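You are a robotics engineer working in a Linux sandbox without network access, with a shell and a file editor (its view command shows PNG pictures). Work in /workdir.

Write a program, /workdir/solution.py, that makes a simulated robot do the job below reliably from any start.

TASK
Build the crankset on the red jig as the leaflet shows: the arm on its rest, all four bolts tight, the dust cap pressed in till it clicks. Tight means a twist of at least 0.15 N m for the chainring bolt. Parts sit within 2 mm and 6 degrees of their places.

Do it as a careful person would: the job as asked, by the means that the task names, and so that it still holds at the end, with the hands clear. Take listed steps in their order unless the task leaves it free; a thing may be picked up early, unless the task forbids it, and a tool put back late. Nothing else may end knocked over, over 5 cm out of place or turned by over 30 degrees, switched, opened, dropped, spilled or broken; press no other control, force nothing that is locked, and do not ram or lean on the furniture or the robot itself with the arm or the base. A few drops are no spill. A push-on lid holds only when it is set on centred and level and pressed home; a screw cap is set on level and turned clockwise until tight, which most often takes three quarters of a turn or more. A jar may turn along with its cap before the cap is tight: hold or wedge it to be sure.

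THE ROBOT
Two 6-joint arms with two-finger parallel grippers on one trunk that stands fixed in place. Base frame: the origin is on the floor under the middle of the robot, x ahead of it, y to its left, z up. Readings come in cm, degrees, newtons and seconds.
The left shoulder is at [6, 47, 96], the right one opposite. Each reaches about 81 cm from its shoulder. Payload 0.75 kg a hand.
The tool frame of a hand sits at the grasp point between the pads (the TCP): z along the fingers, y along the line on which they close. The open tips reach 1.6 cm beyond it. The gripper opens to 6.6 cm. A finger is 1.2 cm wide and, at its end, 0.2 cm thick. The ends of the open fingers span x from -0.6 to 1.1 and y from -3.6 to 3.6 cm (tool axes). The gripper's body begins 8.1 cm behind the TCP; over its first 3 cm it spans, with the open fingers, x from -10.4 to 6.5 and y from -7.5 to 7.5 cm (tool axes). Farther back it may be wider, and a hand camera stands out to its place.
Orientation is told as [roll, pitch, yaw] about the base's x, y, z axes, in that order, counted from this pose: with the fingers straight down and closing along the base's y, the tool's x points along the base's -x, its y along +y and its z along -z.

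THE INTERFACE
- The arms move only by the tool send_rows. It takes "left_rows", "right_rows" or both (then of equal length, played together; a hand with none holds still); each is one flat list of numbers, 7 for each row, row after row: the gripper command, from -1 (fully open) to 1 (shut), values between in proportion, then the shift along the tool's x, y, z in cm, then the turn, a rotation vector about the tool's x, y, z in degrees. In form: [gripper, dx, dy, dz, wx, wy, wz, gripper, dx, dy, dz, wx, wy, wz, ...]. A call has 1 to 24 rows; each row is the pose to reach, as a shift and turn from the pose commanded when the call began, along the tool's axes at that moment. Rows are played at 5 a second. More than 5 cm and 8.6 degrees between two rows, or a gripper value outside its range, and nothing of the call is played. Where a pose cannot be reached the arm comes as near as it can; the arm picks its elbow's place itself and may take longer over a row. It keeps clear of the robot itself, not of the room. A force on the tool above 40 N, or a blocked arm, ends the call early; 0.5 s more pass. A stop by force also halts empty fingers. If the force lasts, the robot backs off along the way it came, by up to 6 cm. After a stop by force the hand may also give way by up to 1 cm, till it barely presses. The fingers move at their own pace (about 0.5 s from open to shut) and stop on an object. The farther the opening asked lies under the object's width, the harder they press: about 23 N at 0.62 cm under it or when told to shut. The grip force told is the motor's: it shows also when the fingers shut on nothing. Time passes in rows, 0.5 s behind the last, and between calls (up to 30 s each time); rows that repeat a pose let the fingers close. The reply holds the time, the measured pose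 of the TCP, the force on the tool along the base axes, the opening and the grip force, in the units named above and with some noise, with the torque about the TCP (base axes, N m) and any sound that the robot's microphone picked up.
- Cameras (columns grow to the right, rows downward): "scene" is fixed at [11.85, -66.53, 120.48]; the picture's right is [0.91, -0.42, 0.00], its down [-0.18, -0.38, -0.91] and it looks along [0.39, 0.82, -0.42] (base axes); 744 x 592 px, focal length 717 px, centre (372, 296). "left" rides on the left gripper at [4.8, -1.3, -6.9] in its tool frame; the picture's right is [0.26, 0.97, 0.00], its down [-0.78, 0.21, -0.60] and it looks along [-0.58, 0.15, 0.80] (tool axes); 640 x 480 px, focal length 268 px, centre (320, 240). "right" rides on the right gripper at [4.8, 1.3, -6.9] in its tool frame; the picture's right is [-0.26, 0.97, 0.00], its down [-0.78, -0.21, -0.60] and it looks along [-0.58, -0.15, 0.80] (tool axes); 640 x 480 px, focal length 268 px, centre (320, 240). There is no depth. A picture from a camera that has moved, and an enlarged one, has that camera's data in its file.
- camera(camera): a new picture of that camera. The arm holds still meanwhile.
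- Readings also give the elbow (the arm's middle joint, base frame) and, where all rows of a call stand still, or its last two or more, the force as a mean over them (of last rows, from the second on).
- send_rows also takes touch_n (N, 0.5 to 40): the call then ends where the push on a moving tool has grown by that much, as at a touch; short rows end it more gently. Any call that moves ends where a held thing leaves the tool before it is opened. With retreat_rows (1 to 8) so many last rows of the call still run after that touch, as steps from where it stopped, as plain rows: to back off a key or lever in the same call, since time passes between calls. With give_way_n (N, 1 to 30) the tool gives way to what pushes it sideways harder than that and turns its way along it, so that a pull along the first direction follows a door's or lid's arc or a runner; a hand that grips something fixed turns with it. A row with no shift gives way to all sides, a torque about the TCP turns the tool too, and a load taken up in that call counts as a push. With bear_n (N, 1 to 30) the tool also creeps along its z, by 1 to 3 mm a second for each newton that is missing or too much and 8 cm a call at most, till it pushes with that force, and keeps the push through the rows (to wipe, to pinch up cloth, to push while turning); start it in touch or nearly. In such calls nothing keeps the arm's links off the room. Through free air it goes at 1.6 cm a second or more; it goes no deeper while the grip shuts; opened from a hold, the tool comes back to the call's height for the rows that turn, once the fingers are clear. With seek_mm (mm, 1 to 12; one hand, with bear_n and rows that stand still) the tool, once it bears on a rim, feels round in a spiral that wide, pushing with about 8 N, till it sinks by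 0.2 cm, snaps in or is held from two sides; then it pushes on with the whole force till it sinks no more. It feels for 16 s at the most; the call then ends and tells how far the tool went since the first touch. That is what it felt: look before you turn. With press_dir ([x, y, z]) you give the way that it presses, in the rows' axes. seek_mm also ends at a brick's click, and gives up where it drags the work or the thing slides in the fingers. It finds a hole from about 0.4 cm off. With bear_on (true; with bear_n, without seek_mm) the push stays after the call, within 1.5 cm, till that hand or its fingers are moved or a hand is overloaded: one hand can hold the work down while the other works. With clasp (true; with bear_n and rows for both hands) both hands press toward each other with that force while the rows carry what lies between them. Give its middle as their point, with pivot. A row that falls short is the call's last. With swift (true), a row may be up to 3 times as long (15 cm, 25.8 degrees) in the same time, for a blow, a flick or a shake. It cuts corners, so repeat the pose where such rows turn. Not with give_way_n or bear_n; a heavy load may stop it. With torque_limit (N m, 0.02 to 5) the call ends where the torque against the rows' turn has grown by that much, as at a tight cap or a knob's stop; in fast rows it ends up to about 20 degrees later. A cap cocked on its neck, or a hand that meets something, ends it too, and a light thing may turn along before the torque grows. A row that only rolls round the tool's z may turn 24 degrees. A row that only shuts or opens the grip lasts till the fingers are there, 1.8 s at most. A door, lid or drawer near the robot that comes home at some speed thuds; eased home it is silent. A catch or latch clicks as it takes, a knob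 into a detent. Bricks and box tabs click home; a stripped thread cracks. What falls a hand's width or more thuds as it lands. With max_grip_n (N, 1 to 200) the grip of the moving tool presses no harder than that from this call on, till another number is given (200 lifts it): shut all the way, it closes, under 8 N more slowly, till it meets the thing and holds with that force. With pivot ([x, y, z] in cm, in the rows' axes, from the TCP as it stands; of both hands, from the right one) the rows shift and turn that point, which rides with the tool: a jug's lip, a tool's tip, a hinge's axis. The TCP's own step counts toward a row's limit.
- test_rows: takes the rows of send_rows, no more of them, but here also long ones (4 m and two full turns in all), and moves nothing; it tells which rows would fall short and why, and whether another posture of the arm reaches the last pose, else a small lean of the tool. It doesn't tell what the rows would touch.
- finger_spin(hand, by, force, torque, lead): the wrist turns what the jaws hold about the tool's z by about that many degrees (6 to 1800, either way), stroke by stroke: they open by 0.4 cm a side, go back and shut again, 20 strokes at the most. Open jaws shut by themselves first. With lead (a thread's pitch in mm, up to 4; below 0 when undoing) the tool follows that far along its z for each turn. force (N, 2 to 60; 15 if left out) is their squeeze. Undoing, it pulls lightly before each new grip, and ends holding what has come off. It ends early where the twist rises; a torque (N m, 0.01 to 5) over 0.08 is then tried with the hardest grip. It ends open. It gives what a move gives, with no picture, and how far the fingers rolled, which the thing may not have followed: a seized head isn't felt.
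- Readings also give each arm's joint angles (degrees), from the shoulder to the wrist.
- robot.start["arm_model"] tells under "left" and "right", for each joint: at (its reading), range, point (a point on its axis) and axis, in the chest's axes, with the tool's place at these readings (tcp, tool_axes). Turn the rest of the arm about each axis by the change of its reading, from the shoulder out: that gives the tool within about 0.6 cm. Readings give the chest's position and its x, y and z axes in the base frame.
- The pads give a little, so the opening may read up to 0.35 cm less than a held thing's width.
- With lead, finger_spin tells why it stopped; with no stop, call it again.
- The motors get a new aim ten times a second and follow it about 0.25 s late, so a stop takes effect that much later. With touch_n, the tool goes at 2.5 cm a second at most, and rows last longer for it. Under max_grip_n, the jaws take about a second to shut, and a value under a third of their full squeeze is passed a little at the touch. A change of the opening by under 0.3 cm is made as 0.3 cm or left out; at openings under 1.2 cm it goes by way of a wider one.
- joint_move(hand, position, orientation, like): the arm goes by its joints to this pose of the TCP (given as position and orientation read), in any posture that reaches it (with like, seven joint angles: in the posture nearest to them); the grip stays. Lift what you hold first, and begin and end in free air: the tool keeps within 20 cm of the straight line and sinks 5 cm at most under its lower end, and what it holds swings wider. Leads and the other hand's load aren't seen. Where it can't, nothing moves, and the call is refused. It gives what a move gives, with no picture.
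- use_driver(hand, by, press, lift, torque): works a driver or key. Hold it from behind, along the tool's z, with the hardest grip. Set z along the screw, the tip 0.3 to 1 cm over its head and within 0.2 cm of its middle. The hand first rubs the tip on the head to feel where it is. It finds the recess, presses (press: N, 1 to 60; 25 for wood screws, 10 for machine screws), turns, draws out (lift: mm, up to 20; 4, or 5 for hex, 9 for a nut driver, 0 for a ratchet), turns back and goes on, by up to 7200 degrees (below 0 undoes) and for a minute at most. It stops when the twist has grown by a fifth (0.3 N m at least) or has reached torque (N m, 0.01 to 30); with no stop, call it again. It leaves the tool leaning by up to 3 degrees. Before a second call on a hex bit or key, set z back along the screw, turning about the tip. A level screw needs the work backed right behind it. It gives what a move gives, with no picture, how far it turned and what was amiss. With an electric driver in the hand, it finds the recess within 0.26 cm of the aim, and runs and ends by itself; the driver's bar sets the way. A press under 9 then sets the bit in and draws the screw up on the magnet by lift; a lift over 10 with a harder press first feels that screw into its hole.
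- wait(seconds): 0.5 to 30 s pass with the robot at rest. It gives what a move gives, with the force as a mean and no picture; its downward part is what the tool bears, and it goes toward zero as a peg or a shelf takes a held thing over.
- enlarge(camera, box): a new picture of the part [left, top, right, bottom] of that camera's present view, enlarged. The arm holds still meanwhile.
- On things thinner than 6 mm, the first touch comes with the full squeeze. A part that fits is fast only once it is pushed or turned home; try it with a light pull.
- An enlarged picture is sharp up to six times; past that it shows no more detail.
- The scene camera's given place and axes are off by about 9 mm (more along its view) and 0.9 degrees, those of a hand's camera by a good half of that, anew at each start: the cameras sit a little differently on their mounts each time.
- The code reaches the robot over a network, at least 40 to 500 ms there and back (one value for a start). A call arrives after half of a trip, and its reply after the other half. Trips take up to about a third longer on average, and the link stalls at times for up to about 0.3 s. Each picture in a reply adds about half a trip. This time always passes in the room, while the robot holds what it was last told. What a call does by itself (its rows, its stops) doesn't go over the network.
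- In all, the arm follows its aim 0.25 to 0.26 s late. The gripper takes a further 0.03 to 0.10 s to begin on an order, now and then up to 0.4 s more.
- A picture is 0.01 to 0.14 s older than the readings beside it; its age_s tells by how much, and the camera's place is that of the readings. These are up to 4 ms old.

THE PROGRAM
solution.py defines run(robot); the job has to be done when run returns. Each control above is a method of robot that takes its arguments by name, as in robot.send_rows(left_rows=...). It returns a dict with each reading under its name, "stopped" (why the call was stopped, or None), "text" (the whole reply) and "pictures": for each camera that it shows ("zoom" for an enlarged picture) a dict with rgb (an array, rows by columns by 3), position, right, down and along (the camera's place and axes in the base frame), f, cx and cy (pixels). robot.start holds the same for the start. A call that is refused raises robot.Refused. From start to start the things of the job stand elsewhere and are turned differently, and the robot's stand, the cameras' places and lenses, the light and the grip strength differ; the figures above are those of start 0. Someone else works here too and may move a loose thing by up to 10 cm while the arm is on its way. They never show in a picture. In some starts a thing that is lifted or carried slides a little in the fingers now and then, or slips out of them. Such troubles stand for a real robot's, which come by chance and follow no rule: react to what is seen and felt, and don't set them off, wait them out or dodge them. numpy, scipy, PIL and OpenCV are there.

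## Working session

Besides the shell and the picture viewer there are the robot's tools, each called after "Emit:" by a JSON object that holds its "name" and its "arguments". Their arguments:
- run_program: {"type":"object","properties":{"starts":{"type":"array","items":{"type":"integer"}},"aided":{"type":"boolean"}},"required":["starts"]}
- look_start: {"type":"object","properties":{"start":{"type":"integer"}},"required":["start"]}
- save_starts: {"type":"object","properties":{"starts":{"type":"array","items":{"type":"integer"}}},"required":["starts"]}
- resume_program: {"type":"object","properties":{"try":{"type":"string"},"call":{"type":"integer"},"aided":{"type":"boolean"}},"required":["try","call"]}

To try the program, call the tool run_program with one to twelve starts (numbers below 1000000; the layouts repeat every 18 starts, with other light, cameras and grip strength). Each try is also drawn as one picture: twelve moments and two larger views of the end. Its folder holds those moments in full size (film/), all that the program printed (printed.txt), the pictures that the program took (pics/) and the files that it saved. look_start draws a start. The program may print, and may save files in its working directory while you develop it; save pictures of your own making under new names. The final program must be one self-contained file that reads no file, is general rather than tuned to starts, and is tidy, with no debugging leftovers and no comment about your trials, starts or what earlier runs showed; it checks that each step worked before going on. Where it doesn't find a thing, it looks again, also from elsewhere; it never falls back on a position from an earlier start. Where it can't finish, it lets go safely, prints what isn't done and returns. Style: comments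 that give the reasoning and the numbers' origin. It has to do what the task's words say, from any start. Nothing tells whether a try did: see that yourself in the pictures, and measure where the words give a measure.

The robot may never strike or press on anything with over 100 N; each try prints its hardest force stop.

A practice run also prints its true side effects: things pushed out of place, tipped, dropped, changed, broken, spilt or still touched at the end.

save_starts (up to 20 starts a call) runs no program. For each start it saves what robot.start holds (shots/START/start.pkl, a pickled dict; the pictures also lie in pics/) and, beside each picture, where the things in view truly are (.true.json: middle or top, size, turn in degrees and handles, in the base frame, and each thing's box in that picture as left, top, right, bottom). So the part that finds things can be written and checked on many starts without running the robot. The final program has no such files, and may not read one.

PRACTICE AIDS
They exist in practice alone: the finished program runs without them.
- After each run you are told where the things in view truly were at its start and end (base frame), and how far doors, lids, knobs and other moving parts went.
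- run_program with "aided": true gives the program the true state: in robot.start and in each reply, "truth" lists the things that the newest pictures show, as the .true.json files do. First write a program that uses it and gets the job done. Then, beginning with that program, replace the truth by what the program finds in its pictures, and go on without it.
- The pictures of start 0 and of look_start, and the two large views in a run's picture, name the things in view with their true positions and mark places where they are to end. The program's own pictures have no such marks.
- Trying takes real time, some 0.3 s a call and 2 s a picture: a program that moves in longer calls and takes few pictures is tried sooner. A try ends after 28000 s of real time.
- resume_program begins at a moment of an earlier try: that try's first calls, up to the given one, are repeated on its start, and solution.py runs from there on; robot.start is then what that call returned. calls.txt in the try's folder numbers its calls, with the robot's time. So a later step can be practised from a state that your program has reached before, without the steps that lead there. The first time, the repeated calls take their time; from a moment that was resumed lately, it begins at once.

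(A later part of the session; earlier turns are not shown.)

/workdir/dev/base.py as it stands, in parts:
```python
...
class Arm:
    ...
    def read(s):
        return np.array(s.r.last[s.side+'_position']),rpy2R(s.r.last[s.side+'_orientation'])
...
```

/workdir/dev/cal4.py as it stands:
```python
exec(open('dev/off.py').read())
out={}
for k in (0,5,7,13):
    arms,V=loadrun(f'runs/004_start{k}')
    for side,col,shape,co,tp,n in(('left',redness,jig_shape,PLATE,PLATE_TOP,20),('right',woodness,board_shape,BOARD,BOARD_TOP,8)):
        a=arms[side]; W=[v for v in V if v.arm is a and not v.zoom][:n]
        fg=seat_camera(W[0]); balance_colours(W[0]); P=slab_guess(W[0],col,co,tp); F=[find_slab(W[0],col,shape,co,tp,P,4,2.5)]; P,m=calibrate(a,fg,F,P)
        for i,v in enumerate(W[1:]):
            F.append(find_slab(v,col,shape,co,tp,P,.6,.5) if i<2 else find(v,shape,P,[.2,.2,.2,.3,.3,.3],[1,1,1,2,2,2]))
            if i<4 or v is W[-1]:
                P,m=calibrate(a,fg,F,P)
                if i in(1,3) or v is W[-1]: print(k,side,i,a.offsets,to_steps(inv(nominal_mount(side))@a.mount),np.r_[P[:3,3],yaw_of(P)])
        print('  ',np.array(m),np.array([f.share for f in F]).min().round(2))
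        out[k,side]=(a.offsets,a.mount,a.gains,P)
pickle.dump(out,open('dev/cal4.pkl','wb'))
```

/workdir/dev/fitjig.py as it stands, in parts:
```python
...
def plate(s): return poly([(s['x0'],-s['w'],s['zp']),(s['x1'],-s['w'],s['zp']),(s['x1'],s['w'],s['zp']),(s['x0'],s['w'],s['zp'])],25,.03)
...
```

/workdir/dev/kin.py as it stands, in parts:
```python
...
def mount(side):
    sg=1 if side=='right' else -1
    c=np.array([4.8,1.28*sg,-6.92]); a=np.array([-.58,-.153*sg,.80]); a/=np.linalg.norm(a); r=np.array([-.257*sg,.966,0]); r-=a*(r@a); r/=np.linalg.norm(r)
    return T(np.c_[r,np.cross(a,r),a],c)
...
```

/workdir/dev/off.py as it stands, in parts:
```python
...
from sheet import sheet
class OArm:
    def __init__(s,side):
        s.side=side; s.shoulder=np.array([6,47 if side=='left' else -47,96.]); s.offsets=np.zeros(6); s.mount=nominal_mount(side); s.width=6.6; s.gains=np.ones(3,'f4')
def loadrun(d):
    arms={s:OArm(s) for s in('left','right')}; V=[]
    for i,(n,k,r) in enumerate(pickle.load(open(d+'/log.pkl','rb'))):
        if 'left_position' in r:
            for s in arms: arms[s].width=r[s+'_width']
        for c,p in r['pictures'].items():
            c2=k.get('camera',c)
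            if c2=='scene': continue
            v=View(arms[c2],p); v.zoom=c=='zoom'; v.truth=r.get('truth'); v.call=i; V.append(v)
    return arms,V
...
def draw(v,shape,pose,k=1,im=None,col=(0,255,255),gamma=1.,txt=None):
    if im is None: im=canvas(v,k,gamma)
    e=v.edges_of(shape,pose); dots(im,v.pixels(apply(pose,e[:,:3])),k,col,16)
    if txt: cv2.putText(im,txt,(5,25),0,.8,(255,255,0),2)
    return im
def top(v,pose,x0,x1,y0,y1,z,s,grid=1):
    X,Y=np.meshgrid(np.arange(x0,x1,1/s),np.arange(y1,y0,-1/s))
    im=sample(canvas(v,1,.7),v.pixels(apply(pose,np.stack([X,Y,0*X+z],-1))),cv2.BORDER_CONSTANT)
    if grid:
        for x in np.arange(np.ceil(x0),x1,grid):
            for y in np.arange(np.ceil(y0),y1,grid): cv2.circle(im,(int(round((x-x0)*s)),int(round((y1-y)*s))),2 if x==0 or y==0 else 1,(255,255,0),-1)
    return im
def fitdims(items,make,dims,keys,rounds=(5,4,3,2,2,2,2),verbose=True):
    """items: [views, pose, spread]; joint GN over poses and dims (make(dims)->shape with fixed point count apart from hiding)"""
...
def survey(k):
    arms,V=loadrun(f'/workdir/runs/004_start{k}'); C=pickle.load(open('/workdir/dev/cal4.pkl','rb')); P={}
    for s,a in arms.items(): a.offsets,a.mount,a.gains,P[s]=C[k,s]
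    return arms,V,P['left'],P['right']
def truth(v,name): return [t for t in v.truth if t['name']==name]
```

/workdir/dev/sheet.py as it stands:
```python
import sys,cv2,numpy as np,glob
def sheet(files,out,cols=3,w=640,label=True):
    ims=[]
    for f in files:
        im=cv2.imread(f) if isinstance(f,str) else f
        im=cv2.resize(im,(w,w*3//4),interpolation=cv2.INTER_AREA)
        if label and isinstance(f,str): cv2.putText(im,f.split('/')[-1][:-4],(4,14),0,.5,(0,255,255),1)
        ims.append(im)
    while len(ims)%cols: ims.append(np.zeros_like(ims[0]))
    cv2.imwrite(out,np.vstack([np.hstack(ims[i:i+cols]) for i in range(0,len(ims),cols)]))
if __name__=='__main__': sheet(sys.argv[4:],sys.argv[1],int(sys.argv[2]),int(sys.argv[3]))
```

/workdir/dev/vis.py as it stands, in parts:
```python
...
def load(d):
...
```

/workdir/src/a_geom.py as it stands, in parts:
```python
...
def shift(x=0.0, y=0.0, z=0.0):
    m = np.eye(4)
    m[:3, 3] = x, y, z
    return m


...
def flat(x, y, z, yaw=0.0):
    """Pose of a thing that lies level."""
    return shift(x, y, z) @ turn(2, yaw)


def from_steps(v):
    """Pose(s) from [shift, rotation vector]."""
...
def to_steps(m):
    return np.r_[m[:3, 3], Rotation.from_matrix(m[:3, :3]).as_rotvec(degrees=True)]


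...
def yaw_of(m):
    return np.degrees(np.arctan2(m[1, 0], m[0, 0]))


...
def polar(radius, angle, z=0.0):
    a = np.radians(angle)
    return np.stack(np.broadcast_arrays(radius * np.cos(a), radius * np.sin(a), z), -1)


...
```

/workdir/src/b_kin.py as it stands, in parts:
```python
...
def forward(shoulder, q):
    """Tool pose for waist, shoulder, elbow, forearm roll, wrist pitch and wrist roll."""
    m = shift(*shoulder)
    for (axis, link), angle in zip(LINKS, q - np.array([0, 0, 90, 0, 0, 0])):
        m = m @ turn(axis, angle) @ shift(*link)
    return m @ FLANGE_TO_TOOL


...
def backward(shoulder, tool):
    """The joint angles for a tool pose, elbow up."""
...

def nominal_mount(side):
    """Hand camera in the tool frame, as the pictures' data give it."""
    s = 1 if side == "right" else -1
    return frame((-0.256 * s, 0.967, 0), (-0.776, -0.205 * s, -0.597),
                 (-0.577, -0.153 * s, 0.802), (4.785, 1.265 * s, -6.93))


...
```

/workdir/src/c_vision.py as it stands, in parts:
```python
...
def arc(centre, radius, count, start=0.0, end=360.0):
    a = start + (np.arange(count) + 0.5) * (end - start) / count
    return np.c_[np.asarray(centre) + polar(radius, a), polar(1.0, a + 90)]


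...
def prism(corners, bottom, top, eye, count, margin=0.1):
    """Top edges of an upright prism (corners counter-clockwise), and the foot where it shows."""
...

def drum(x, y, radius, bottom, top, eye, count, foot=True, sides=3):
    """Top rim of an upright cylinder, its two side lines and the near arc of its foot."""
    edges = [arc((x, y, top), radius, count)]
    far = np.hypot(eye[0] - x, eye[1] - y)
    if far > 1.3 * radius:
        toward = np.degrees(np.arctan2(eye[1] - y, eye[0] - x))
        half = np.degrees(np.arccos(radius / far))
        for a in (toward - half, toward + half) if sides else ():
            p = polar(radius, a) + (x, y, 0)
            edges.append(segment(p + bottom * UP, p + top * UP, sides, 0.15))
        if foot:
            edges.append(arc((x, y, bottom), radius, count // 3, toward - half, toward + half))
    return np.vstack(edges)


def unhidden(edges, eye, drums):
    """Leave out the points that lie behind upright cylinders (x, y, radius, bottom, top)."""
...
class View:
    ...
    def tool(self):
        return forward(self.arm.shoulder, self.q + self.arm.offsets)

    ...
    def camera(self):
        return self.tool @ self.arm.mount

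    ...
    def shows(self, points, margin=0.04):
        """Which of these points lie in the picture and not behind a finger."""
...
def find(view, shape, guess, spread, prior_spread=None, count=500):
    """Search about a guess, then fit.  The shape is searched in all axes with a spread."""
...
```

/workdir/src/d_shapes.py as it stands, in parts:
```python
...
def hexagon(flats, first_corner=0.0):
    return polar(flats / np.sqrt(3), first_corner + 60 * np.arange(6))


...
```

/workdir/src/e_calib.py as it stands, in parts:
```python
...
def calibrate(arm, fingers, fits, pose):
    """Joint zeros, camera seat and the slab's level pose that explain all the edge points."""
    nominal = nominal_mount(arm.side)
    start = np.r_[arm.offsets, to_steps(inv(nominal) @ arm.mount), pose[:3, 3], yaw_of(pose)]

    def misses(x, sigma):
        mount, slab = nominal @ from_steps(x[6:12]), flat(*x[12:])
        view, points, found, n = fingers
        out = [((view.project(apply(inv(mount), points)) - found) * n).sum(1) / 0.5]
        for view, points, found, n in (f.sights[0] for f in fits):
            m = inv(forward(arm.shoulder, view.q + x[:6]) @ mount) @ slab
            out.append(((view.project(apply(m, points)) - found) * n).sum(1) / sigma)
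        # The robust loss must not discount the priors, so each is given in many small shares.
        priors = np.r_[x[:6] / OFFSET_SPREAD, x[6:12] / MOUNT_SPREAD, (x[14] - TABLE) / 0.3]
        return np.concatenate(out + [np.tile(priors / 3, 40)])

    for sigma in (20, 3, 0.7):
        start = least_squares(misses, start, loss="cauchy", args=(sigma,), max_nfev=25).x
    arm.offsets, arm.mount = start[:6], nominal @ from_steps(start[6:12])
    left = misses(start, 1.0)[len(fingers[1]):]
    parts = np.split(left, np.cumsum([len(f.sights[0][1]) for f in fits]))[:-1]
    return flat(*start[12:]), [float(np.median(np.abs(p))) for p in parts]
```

View /tmp/a.png

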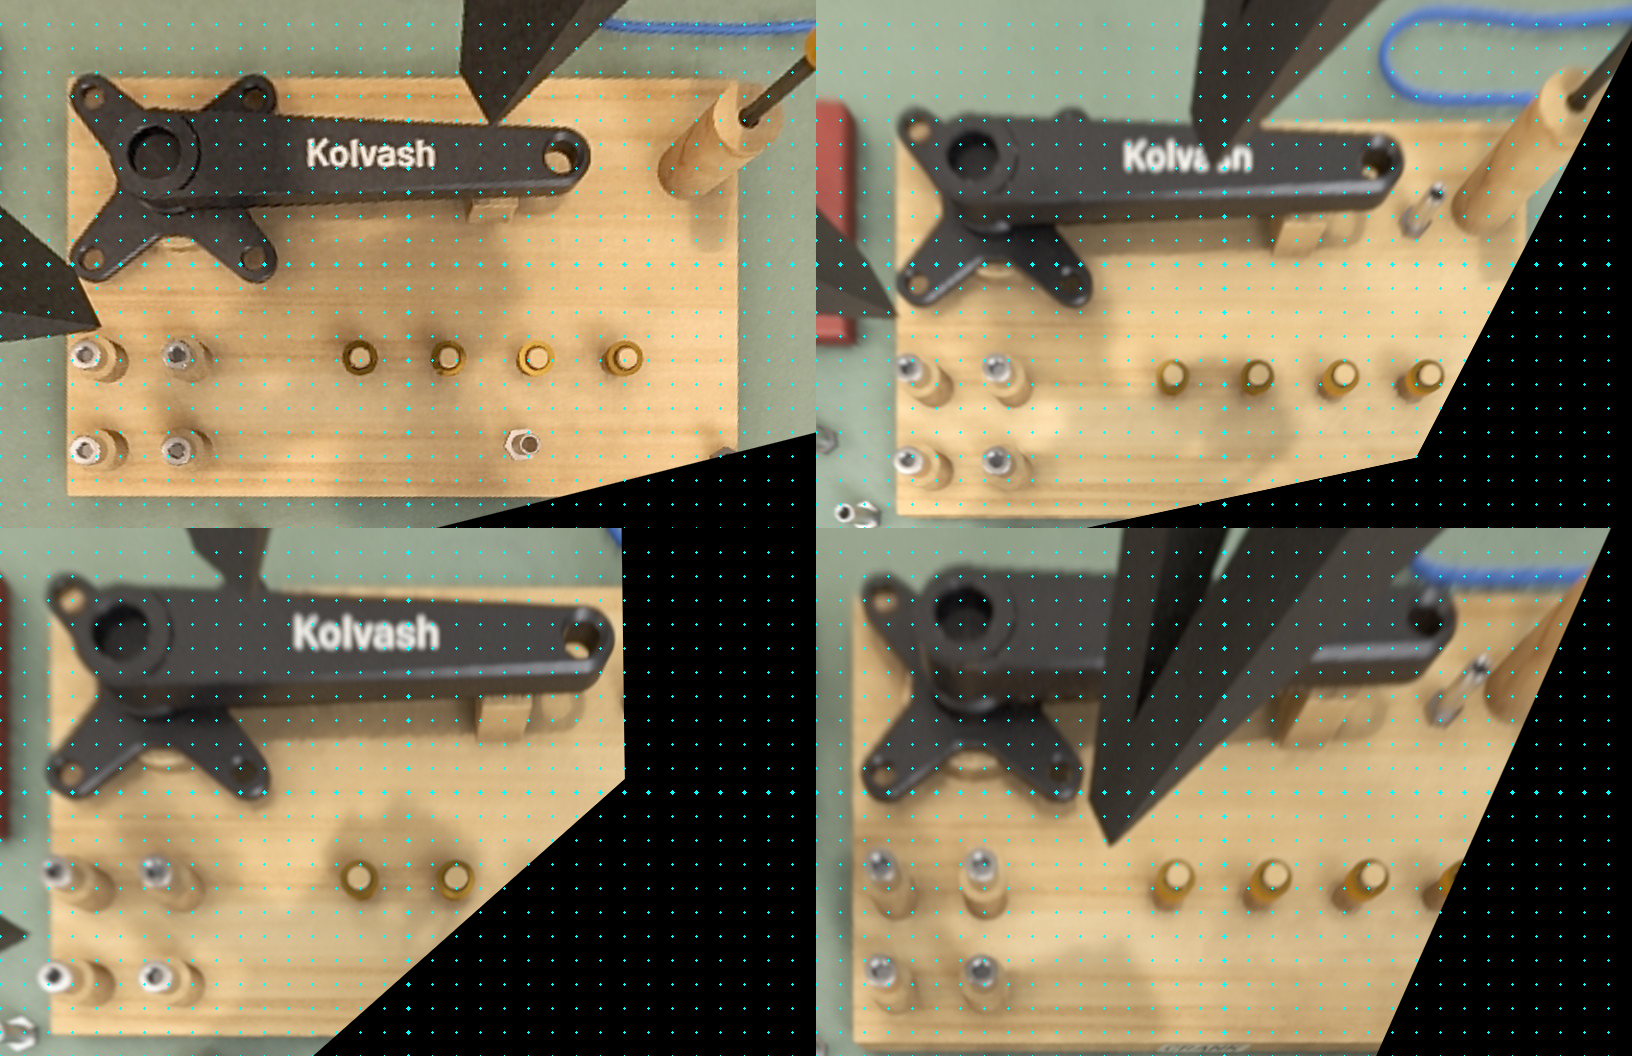

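```bash
cd /workdir; cat > /tmp/t.py <<'EOF'
exec(open('dev/off.py').read())
ims=[]
for k in (0,5,7,13):
    a,W,J,B=survey(k); R=[v for v in W if v.arm.side=='right']
    ims.append(top(R[1],B,-19,19,-13,13,1.7,17,2))
cv2.imwrite('/tmp/a.png',np.vstack([np.hstack(ims[:2]),np.hstack(ims[2:])]))
import json
for s in range(36):
    for f in glob.glob(f'shots/{s}/pics/*.true.json'):
        d=json.load(open(f)); d=d if isinstance(d,list) else d.get('things',d)
        for t in d:
            if isinstance(t,dict) and 'board' in t['name']: print(s,t)
EOF
python3 /tmp/t.py
```

```text
8 {'name': 'crank board', 'centre': [57.5, -26.5, 77.1], 'size': [32.0, 20.0, 6.2], 'yaw': -90.0, 'tilt': 0, 'foot_top_z': [74.0, 80.2], 'box': [346, 362, 603, 468]}
8 {'name': 'crank board', 'centre': [57.5, -26.5, 77.1], 'size': [32.0, 20.0, 6.2], 'yaw': -90.0, 'tilt': 0, 'foot_top_z': [74.0, 80.2], 'box': [206, 174, 425, 311]}
8 {'name': 'crank board', 'centre': [57.5, -26.5, 77.1], 'size': [32.0, 20.0, 6.2], 'yaw': -90.0, 'tilt': 0, 'foot_top_z': [74.0, 80.2], 'box': [0, 146, 202, 273]}
```

View /tmp/a.png

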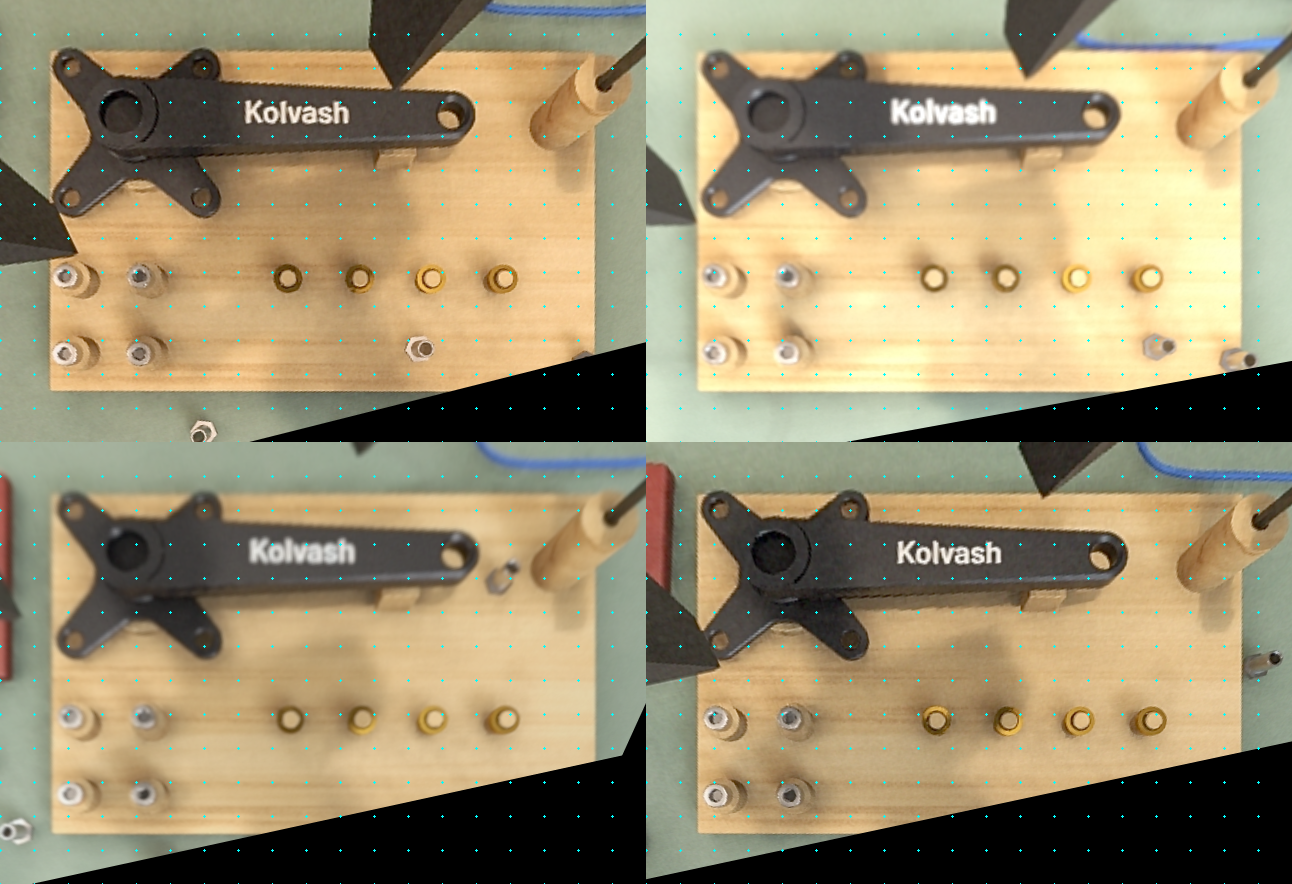

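```bash
cd /workdir; cat > /tmp/t.py <<'EOF'
exec(open('dev/off.py').read())
def fk2(sh,q,dq,mode):
    M=forward(sh,q+dq)
    if mode=='tcp':
        M[:3,3]=forward(sh,q+dq*[1,1,1,0,0,0])[:3,3]
    return M
for k in (0,5,7,13):
    arms,V,J,B=survey(k)
    t=truth(V[0],'crank')[0]; Bt=flat(*t['centre'][:2],74,t['yaw'])@shift(3.8,-4.6)
    print(k,'true board',Bt[:2,3],t['yaw'],'mine',B[:2,3],round(yaw_of(B),1))
    for side,shape,P,n in(('right',board_shape,B,8),('left',jig_shape,J,20)):
        a=arms[side]; W=[v for v in V if v.arm is a and not v.zoom][:n]
        C=[v.camera@inv(inv(P)@v.camera)@inv(v.camera) for v in W]
        C=[inv(fit([v],shape,P,[1,1,1,2,2,2]).pose)@v.camera for v in W]
        for mode in('wrist','loose','tcp'):
            def res(x,raw=0):
                o=np.array([to_steps(inv(fk2(a.shoulder,v.q,x[:6],mode)@a.mount@from_steps(x[6:12])@shift(0,0,18))@flat(*x[12:16])@c@shift(0,0,18)) for v,c in zip(W,C)])
                if raw: return o
                return np.r_[(o/[.02,.02,.03,.1,.1,.1]).ravel(),x[:6]/([.15]*3+[3]*3 if mode!='loose' else [.15]+[3]*5),x[6:12]/[.05,.05,.05,.2,.2,.2],(x[14]-74)/.3]
            s=least_squares(res,np.r_[a.offsets,np.zeros(6),P[:3,3],yaw_of(P)],loss='soft_l1'); x=s.x
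            print('  ',side,mode,'cost %.0f'%s.cost,x[:6],x[12:],res(x,1).std(0))
EOF
python3 /tmp/t.py
```

```text
0 true board [ 51.54 -13.56] -88.0 mine [ 49.85 -12.65] -87.3
   right wrist cost 264 [ 0.    0.25 -0.71  2.68  4.31 -0.37] [ 49.83 -12.66  74.15 -87.28] [0.35 0.15 0.17 0.73 0.82 0.48]
   right loose cost 258 [-0.    0.43 -0.95  2.72  4.33 -0.31] [ 49.89 -12.6   74.13 -87.34] [0.35 0.14 0.17 0.73 0.82 0.49]
   right tcp cost 296 [ 0.    0.07 -0.1   2.81  3.84  0.6 ] [ 51.22 -12.62  74.14 -88.3 ] [0.37 0.2  0.25 0.73 0.81 0.54]
   left wrist cost 65 [-0.   -0.17  0.28  0.7  -0.44  2.97] [ 58.16  26.62  74.01 -89.8 ] [0.01 0.09 0.05 0.17 0.08 0.07]
   left loose cost 63 [ 0.   -0.29  0.47  0.7  -0.52  3.01] [ 58.13  26.63  73.98 -89.84] [0.02 0.09 0.05 0.17 0.08 0.07]
   left tcp cost 71 [-0.   -0.21  0.01  0.74 -0.13  3.24] [ 58.06  26.41  74.17 -90.08] [0.03 0.08 0.05 0.17 0.07 0.07]
5 true board [ 44.07 -15.38] -89.0 mine [ 43.18 -14.38] -88.3
   right wrist cost 250 [-0.    0.63 -0.64  3.28  0.59  1.9 ] [ 43.35 -13.93  73.62 -87.26] [0.31 0.15 0.14 0.61 0.84 0.46]
   right loose cost 230 [ 0.    2.72 -2.54  3.35  0.57  0.32] [ 43.83 -13.24  72.93 -85.67] [0.25 0.17 0.16 0.6  0.88 0.44]
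   right tcp cost 241 [-0.    0.16 -0.09  3.68  0.69  2.83] [ 43.88 -14.87  73.83 -88.37] [0.33 0.14 0.15 0.6  0.8  0.51]
   left wrist cost 63 [ 0.    0.08 -0.04  3.44  3.77  3.22] [ 47.21  27.56  74.03 -88.86] [0.02 0.03 0.06 0.16 0.11 0.07]
   left loose cost 63 [-0.    0.19 -0.23  3.43  3.85  3.2 ] [ 47.26  27.53  74.02 -88.83] [0.02 0.03 0.05 0.16 0.11 0.07]
   left tcp cost 157 [-0.   -0.11  0.93  3.47  2.98  3.45] [ 47.33  26.2   73.63 -89.14] [0.12 0.11 0.12 0.16 0.11 0.07]
7 true board [ 42.5 -21.6] -90.0 mine [ 43.84 -21.21] -89.6
   right wrist cost 133 [ 0.   -0.1   0.21  1.25 -4.26  2.07] [ 43.5  -21.33  73.97 -89.7 ] [0.12 0.1  0.2  0.41 0.47 0.24]
   right loose cost 123 [-0.   -1.6   1.98  1.27 -4.64  1.99] [ 42.95 -21.88  74.09 -89.67] [0.11 0.07 0.19 0.41 0.49 0.25]
   right tcp cost 180 [-0.   -0.03 -0.05  1.43 -4.17  1.62] [ 42.81 -22.55  73.48 -89.39] [0.13 0.13 0.29 0.4  0.47 0.24]
   left wrist cost 52 [-0.   -0.19  0.09 -4.21 -0.11  3.16] [ 47.32  15.04  74.08 -91.45] [0.02 0.02 0.04 0.2  0.11 0.07]
   left loose cost 51 [ 0.   -0.33  0.3  -4.21 -0.19  3.2 ] [ 47.27  15.07  74.06 -91.49] [0.02 0.02 0.04 0.2  0.11 0.07]
   left tcp cost 146 [ 0.   -0.39 -0.07 -4.19  0.21  2.38] [ 48.16  16.13  74.18 -90.7 ] [0.2  0.06 0.08 0.2  0.12 0.1 ]
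13 true board [ 42.74 -20.96] -88.0 mine [ 44.08 -21.29] -88.2
   right wrist cost 190 [-0.   -0.1   0.05 -0.68 -3.15  0.19] [ 43.8  -21.19  73.94 -87.6 ] [0.25 0.15 0.18 0.5  0.46 0.33]
   right loose cost 188 [-0.   -0.79  0.66 -0.77 -3.29  0.68] [ 43.63 -21.38  74.11 -88.04] [0.25 0.14 0.16 0.49 0.46 0.36]
   right tcp cost 229 [ 0.   -0.06 -0.78 -0.75 -2.7   0.72] [ 43.13 -21.46  74.18 -88.1 ] [0.33 0.13 0.22 0.5  0.45 0.37]
   left wrist cost 69 [ 0.   -0.04 -0.23  2.8  -1.98 -0.46] [ 49.24  17.22  74.07 -89.14] [0.02 0.02 0.06 0.25 0.1  0.12]
   left loose cost 68 [ 0.    0.04 -0.41  2.8  -1.89 -0.45] [ 49.27  17.2   74.11 -89.14] [0.02 0.02 0.06 0.25 0.1  0.12]
   left tcp cost 156 [-0.    0.72 -1.12  2.79 -1.89  0.27] [ 48.41  16.71  73.77 -89.85] [0.16 0.03 0.12 0.25 0.1  0.12]
```

```bash
cd /workdir; python3 - <<'EOF'
s=open('src/b_kin.py').read()
s=s.replace('''def nominal_mount(side):''','''class Model:
    """One arm's geometry: what its joint readings mean, and where its camera sits."""

    def __init__(self, side):
        self.side = side
        self.shoulder = np.array([6.0, 47.0 if side == "left" else -47.0, 96.0])
        self.mount = nominal_mount(side)
        self.gains = np.ones(3, np.float32)
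        self.width = 6.6
        self.set_offsets(np.zeros(6))

    def set_offsets(self, offsets):
        """The joints' zeros turn the hand by degrees, yet its tips are read right within mm."""
        q = np.array([0, 10, 80, 0, 90, 0.0])
        self.offsets = offsets
        self.base = self.shoulder + (forward(self.shoulder, q)
                                     - forward(self.shoulder, q + offsets))[:3, 3]

    def true_pose(self, q):
        return forward(self.base, q + self.offsets)

    def joints_for(self, tool):
        return backward(self.base, tool) - self.offsets


def nominal_mount(side):''')
open('src/b_kin.py','w').write(s)
s=open('src/c_vision.py').read()
s=s.replace("forward(self.arm.shoulder, self.q + self.arm.offsets)","self.arm.true_pose(self.q)")
open('src/c_vision.py','w').write(s)
s=open('src/e_calib.py').read()
s=s.replace('''        view, points, found, n = fingers
''','''        arm.set_offsets(x[:6])
        view, points, found, n = fingers
''').replace("inv(forward(arm.shoulder, view.q + x[:6]) @ mount)","inv(view.tool @ mount)").replace("    arm.offsets, arm.mount = start[:6], nominal @ from_steps(start[6:12])\n","    arm.mount = nominal @ from_steps(start[6:12])\n")
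open('src/e_calib.py','w').write(s)
s=open('dev/off.py').read()
a=s.index('class OArm'); b=s.index('def loadrun')
s=s[:a]+'OArm=Model\n'+s[b:]
s=s.replace("a.offsets,a.mount,a.gains,P[s]=C[k,s]","o,a.mount,a.gains,P[s]=C[k,s]; a.set_offsets(o)")
open('dev/off.py','w').write(s)
EOF
python3 dev/cal4.py >/dev/null
cat > /tmp/t.py <<'EOF'
exec(open('dev/off.py').read())
S={k:survey(k) for k in(0,5,7,13)}
def jig(d,eye,hide):
    C=np.array([(d['x0'],-d['w']),(d['x1'],-d['w']),(d['x1'],d['w']),(d['x0'],d['w'])])
    e=[prism(C,d['z0'],d['zp'],eye,22,.04),arc((d['rx'],0,d['rz']),d['rr'],20)]
    for h in HOLES: e+=[arc(h+d['zt']*UP,d['r'],30),prism(hexagon(d['af'],30)+h,d['zt'],d['zt'],h,3,.25)]
    e=np.vstack(e); return unhidden(e,eye,[(x,y,1.15,1.2,4.1) for x,y,_ in HOLES]+[(14.5,0,1.1,1.2,6.1)]) if hide else e
d=dict(x0=-6.2,x1=19,w=6.2,z0=0,zp=1.2,rx=14.5,rz=6.3,rr=1.2,zt=4.2,r=1.2,af=1.44)
it=[]
for k,(a,V,J,B) in S.items():
    it+=[[[v],J,[.1,.1,.1,.3,.3,.3]] for v in [v for v in V if v.arm.side=='left'][1:(22 if k==0 else 20)]]
fitdims(it,jig,d,[k for k in d if k!='zt'],(3,2,2,2,2,2))
def board(d,eye,hide):
    C=np.array([(-d['l'],-d['w']),(d['l'],-d['w']),(d['l'],d['w']),(-d['l'],d['w'])]); return prism(C,d['z0'],d['z'],eye,36,.03)
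it=[[[v for v in V if v.arm.side=='right'][:8],B,[.1,.1,.1,.3,.3,.3]] for k,(a,V,J,B) in S.items()]
fitdims(it,board,dict(l=16,w=10,z0=0,z=1.7),['l','w','z0'])
a,V,J,B=S[0]
Z=[v for v in V if v.zoom]; print([(v.call,v.arm.side) for v in Z])
ims=[]
for v,n in zip(Z[1:5],['small']*2+['large']*2):
    t=truth(v,n+' chainring')[0]; P=flat(*t['centre'],t['yaw']); print(t)
    ims.append(top(v,P,-9,9,-9,9,.15,42))
cv2.imwrite('/tmp/a.png',np.vstack([np.hstack(ims[:2]),np.hstack(ims[2:])]))
EOF
python3 /tmp/t.py
```

```text
{'x0': '-6.179(0.003)', 'x1': '18.986(0.012)', 'w': '6.174(0.002)', 'z0': '0.335(0.020)', 'zp': '1.151(0.006)', 'rx': '14.517(0.013)', 'rz': '6.297(0.011)', 'rr': '1.188(0.005)', 'r': '1.211(0.001)', 'af': '1.439(0.002)'}
{'l': '15.989(0.006)', 'w': '9.984(0.005)', 'z0': '0.388(0.017)'}
[(41, 'left'), (45, 'left'), (48, 'left'), (52, 'left'), (55, 'left'), (75, 'right'), (80, 'right'), (85, 'right'), (90, 'right')]
{'name': 'small chainring', 'centre': [57.9, 48.0, 77.0], 'size': [13.4, 13.4, 0.3], 'yaw': -82.0, 'tilt': 0, 'foot_top_z': [76.9, 77.2]}
{'name': 'small chainring', 'centre': [57.9, 48.0, 77.0], 'size': [13.4, 13.4, 0.3], 'yaw': -82.0, 'tilt': 0, 'foot_top_z': [76.9, 77.2]}
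{'name': 'large chainring', 'centre': [55.3, 66.2, 77.0], 'size': [16.6, 16.6, 0.3], 'yaw': -82.0, 'tilt': 0, 'foot_top_z': [76.9, 77.2]}
{'name': 'large chainring', 'centre': [55.3, 66.2, 77.0], 'size': [16.6, 16.6, 0.3], 'yaw': -82.0, 'tilt': 0, 'foot_top_z': [76.9, 77.2]}
```

View /tmp/a.png

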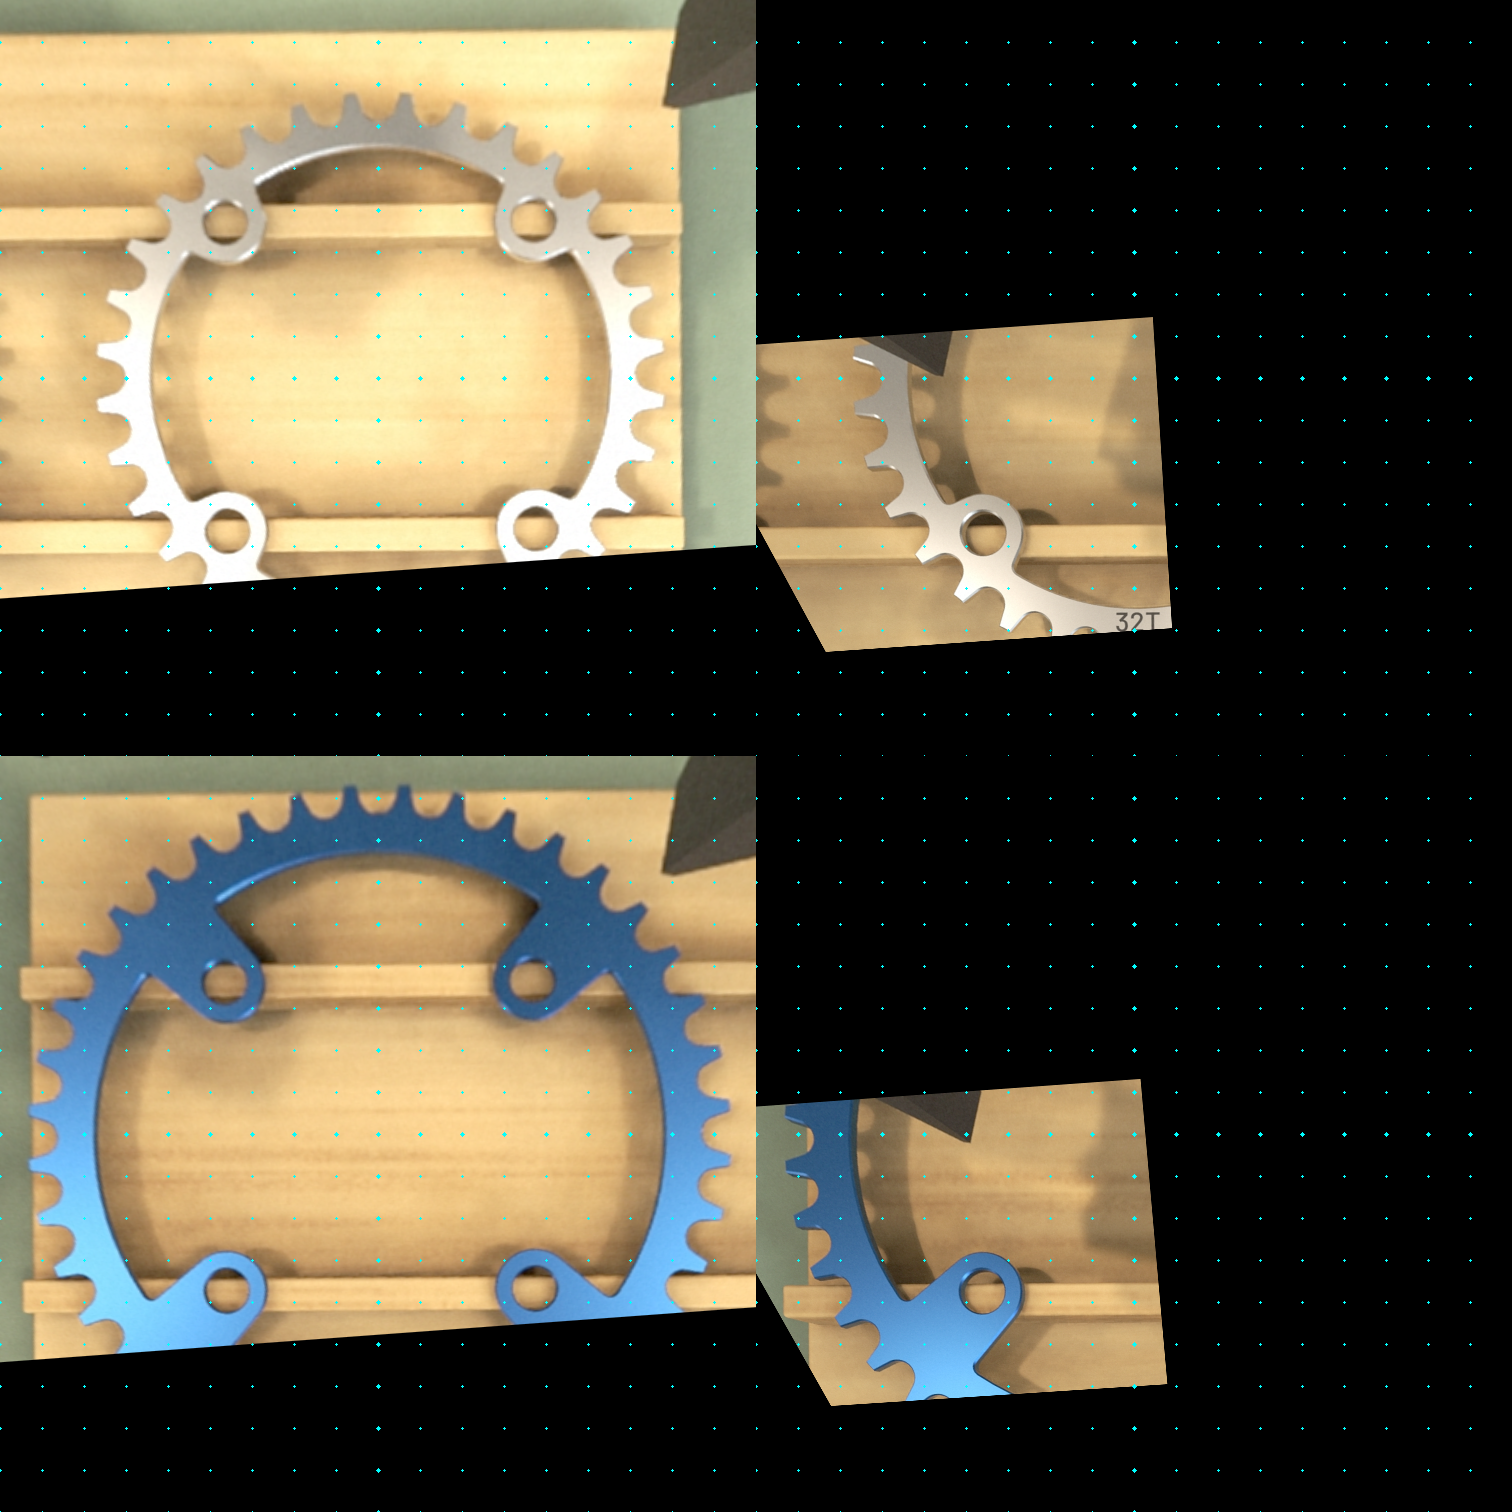

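```bash
cd /workdir; python3 - <<'EOF'
s=open('src/c_vision.py').read()
s=s.replace('''def drum(x, y''','''def plate(outline, bottom, top, eye):
    """Silhouette of a flat plate (material left of its outline): the foot where a wall shows."""
    wall = ((eye - outline[:, :3]) * np.cross(outline[:, 3:], UP)).sum(1) > 0
    edges = outline.copy()
    edges[:, 2] = np.where(wall, bottom, top)
    return edges


def drum(x, y''')
s=s.replace("polar(1.0, a + 90)]","polar(np.sign(end - start), a + 90)]")
open('src/c_vision.py','w').write(s)
EOF
cat > /tmp/t.py <<'EOF'
exec(open('dev/off.py').read())
a,V,J,B=survey(0)
def ring(teeth):
  def f(d,eye,hide):
    o=[]
    for h,an in zip(HOLES,HOLE_ANGLES):
        o+=[arc(h,d['hole'],14,360,0),arc(h,d['lobe'],10,an+105,an+255),arc((0,0,0),d['inner'],14,an+76,an+14)]
    for an in np.arange(teeth)*360/teeth:
        o+=[arc(polar(d['pitch'],an),d['seat'],3,an+255,an+105),arc((0,0,0),d['tip'],1,an,an+360/teeth)]
    return plate(np.vstack(o),d['z0'],.3,eye)
  return f
ims=[]
for n,T,d,calls in(('small',32,dict(hole=.55,lobe=.95,inner=5.5,pitch=6.48,seat=.4,tip=6.72,z0=0),(44,45,47,48)),('large',40,dict(hole=.55,lobe=.9,inner=6.8,pitch=8.09,seat=.4,tip=8.33,z0=0),(51,52,54,55))):
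    t=truth(V[0],n+' chainring')[0]; P=flat(*t['centre'][:2],76.9,t['yaw']); W=[v for v in V if v.call in calls]
    sh=lambda e:ring(T)(d,e,1)
    it=[[[v],find(v,sh,P,[.1,.1,.05,.2,.2,.5]).pose,[.1,.1,.1,.3,.3,.5]] for v in W]
    fitdims(it,ring(T),d,list(d)); print([i[1][:3,3] for i in it]); ims+=[draw(i[0][0],sh,i[1]) for i in it[1::2]]
def nut(d,eye,hide):
    e=np.vstack([prism(hexagon(d['af']),0,d['fl'],eye,5,.15),drum(0,0,d['r'],d['fl'],1.7,eye,30,sides=5),arc((0,0,1.7),d['b1'],24),arc((0,0,1.7-d['ch']),d['b2'],24)])
    return unhidden(e,eye,[(0,0,.46,.2,1.6)]) if hide else e
d=dict(af=1.4,fl=.2,r=.48,b1=.40,b2=.35,ch=.04); it=[]
for i,c in((1,75),(0,80)):
    v=[v for v in V if v.call==c][0]; t=truth(v,'sleeve nut')[i]; P=flat(*t['centre'][:2],t['foot_top_z'][0],t['yaw']); sh=lambda e:nut(d,e,1)
    f=find(v,sh,P,[.3,.3,.15,.1,.1,15],count=1500); print(t,f.pose[:3,3],yaw_of(f.pose),f.share); it.append([[v],f.pose,[.1,.1,.1,.3,.3,3]])
fitdims(it,nut,d,list(d),(8,6,5,4,3,3,2,2)); ims+=[draw(i[0][0],sh,i[1],gamma=.6) for i in it]; print([i[1][:3,3] for i in it])
def spacer(d,eye,hide):
    e=np.vstack([drum(0,0,d['r'],0,.4,eye,36,sides=0),arc((0,0,.4),d['ri'],30),arc((d['px'],d['py'],d['pz']),d['pr'],30)]); return e
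d=dict(r=.775,ri=.55,px=0,py=0,pz=.6,pr=.45); v=[v for v in V if v.call==85][0]; t=truth(v,'chainring spacer')[1]; sh=lambda e:spacer(d,e,1)
f=find(v,sh,flat(*t['centre'][:2],76.7,0),[.3,.3,.1,.1,.1,.1],count=1500); it=[[[v],f.pose,[.1,.1,.05,.3,.3,.3]]]; fitdims(it,spacer,d,['r','ri','pz','pr'],(8,6,5,4,3,3,2,2)); ims+=[draw(v,sh,it[0][1],gamma=.6)]; print(t,it[0][1][:3,3])
def bolt(d,eye,hide):
    return np.vstack([arc((0,0,1.9),d['rt'],30),arc((0,0,1.9-d['ch']),d['r'],30),prism(hexagon(d['af'],d['a']),1.9,1.9,np.zeros(3),4,.2),arc((0,0,d['cz']),d['cr'],40)])
d=dict(r=.625,rt=.58,ch=.05,af=.55,a=0,cz=1.1,cr=.95); v=[v for v in V if v.call==90][0]; t=truth(v,'chainring bolt')[1]; sh=lambda e:bolt(d,e,1)
f=find(v,sh,flat(*t['centre'][:2],76.0,t['yaw']),[.3,.3,.1,.1,.1,20],count=1500); it=[[[v],f.pose,[.1,.1,.05,.3,.3,3]]]; fitdims(it,bolt,d,['r','rt','af','cz','cr'],(8,6,5,4,3,3,2,2)); ims+=[draw(v,sh,it[0][1],gamma=.6)]; print(t,it[0][1][:3,3])
sheet(ims,'/tmp/a.png',3,560)
EOF
python3 /tmp/t.py
```

```text
{'hole': '0.546(0.003)', 'lobe': '0.926(0.004)', 'inner': '5.504(0.005)', 'pitch': '6.446(0.012)', 'seat': '0.405(0.009)', 'tip': '6.740(0.006)', 'z0': '-0.010(0.013)'}
[array([57.96, 47.96, 76.96]), array([57.97, 47.96, 76.93]), array([57.92, 47.96, 76.9 ]), array([57.93, 47.96, 76.86])]
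{'hole': '0.542(0.003)', 'lobe': '0.936(0.004)', 'inner': '6.807(0.007)', 'pitch': '8.060(0.013)', 'seat': '0.412(0.010)', 'tip': '8.348(0.008)', 'z0': '0.034(0.014)'}
[array([55.28, 66.17, 76.91]), array([55.28, 66.16, 76.9 ]), array([55.25, 66.17, 76.85]), array([55.26, 66.15, 76.91])]
{'name': 'sleeve nut', 'centre': [37.9, -16.3, 74.8], 'size': [1.4, 1.6, 1.7], 'yaw': -145.0, 'tilt': 0, 'foot_top_z': [74.0, 75.7]} [ 37.6  -16.53  73.78] -111.66130323872645 0.47794117647058826
{'name': 'sleeve nut', 'centre': [44.2, -19.3, 76.5], 'size': [1.4, 1.6, 1.7], 'yaw': -52.0, 'tilt': 0, 'foot_top_z': [75.7, 77.4]} [ 43.92 -19.47  75.5 ] -81.56389393277973 0.4888888888888889
{'af': '1.404(0.009)', 'fl': '0.177(0.016)', 'r': '0.470(0.003)', 'b1': '0.382(0.002)', 'b2': '0.353(0.002)', 'ch': '0.085(0.004)'}
[array([ 37.6 , -16.52,  73.81]), array([ 43.92, -19.47,  75.52])]
{'r': '0.783(0.003)', 'ri': '0.514(0.003)', 'pz': '0.558(0.005)', 'pr': '0.453(0.002)'}
{'name': 'chainring spacer', 'centre': [48.0, -15.6, 76.9], 'size': [1.6, 1.5, 0.4], 'yaw': -88.0, 'tilt': 0, 'foot_top_z': [76.7, 77.1]} [ 47.52 -15.76  76.95]
{'r': '0.622(0.003)', 'rt': '0.602(0.003)', 'af': '0.567(0.005)', 'cz': '1.113(0.011)', 'cr': '0.978(0.005)'}
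{'name': 'chainring bolt', 'centre': [43.4, -3.8, 76.9], 'size': [1.3, 1.3, 1.9], 'yaw': -88.0, 'tilt': 0, 'foot_top_z': [76.0, 77.9]} [42.76 -3.97 76.27]
```

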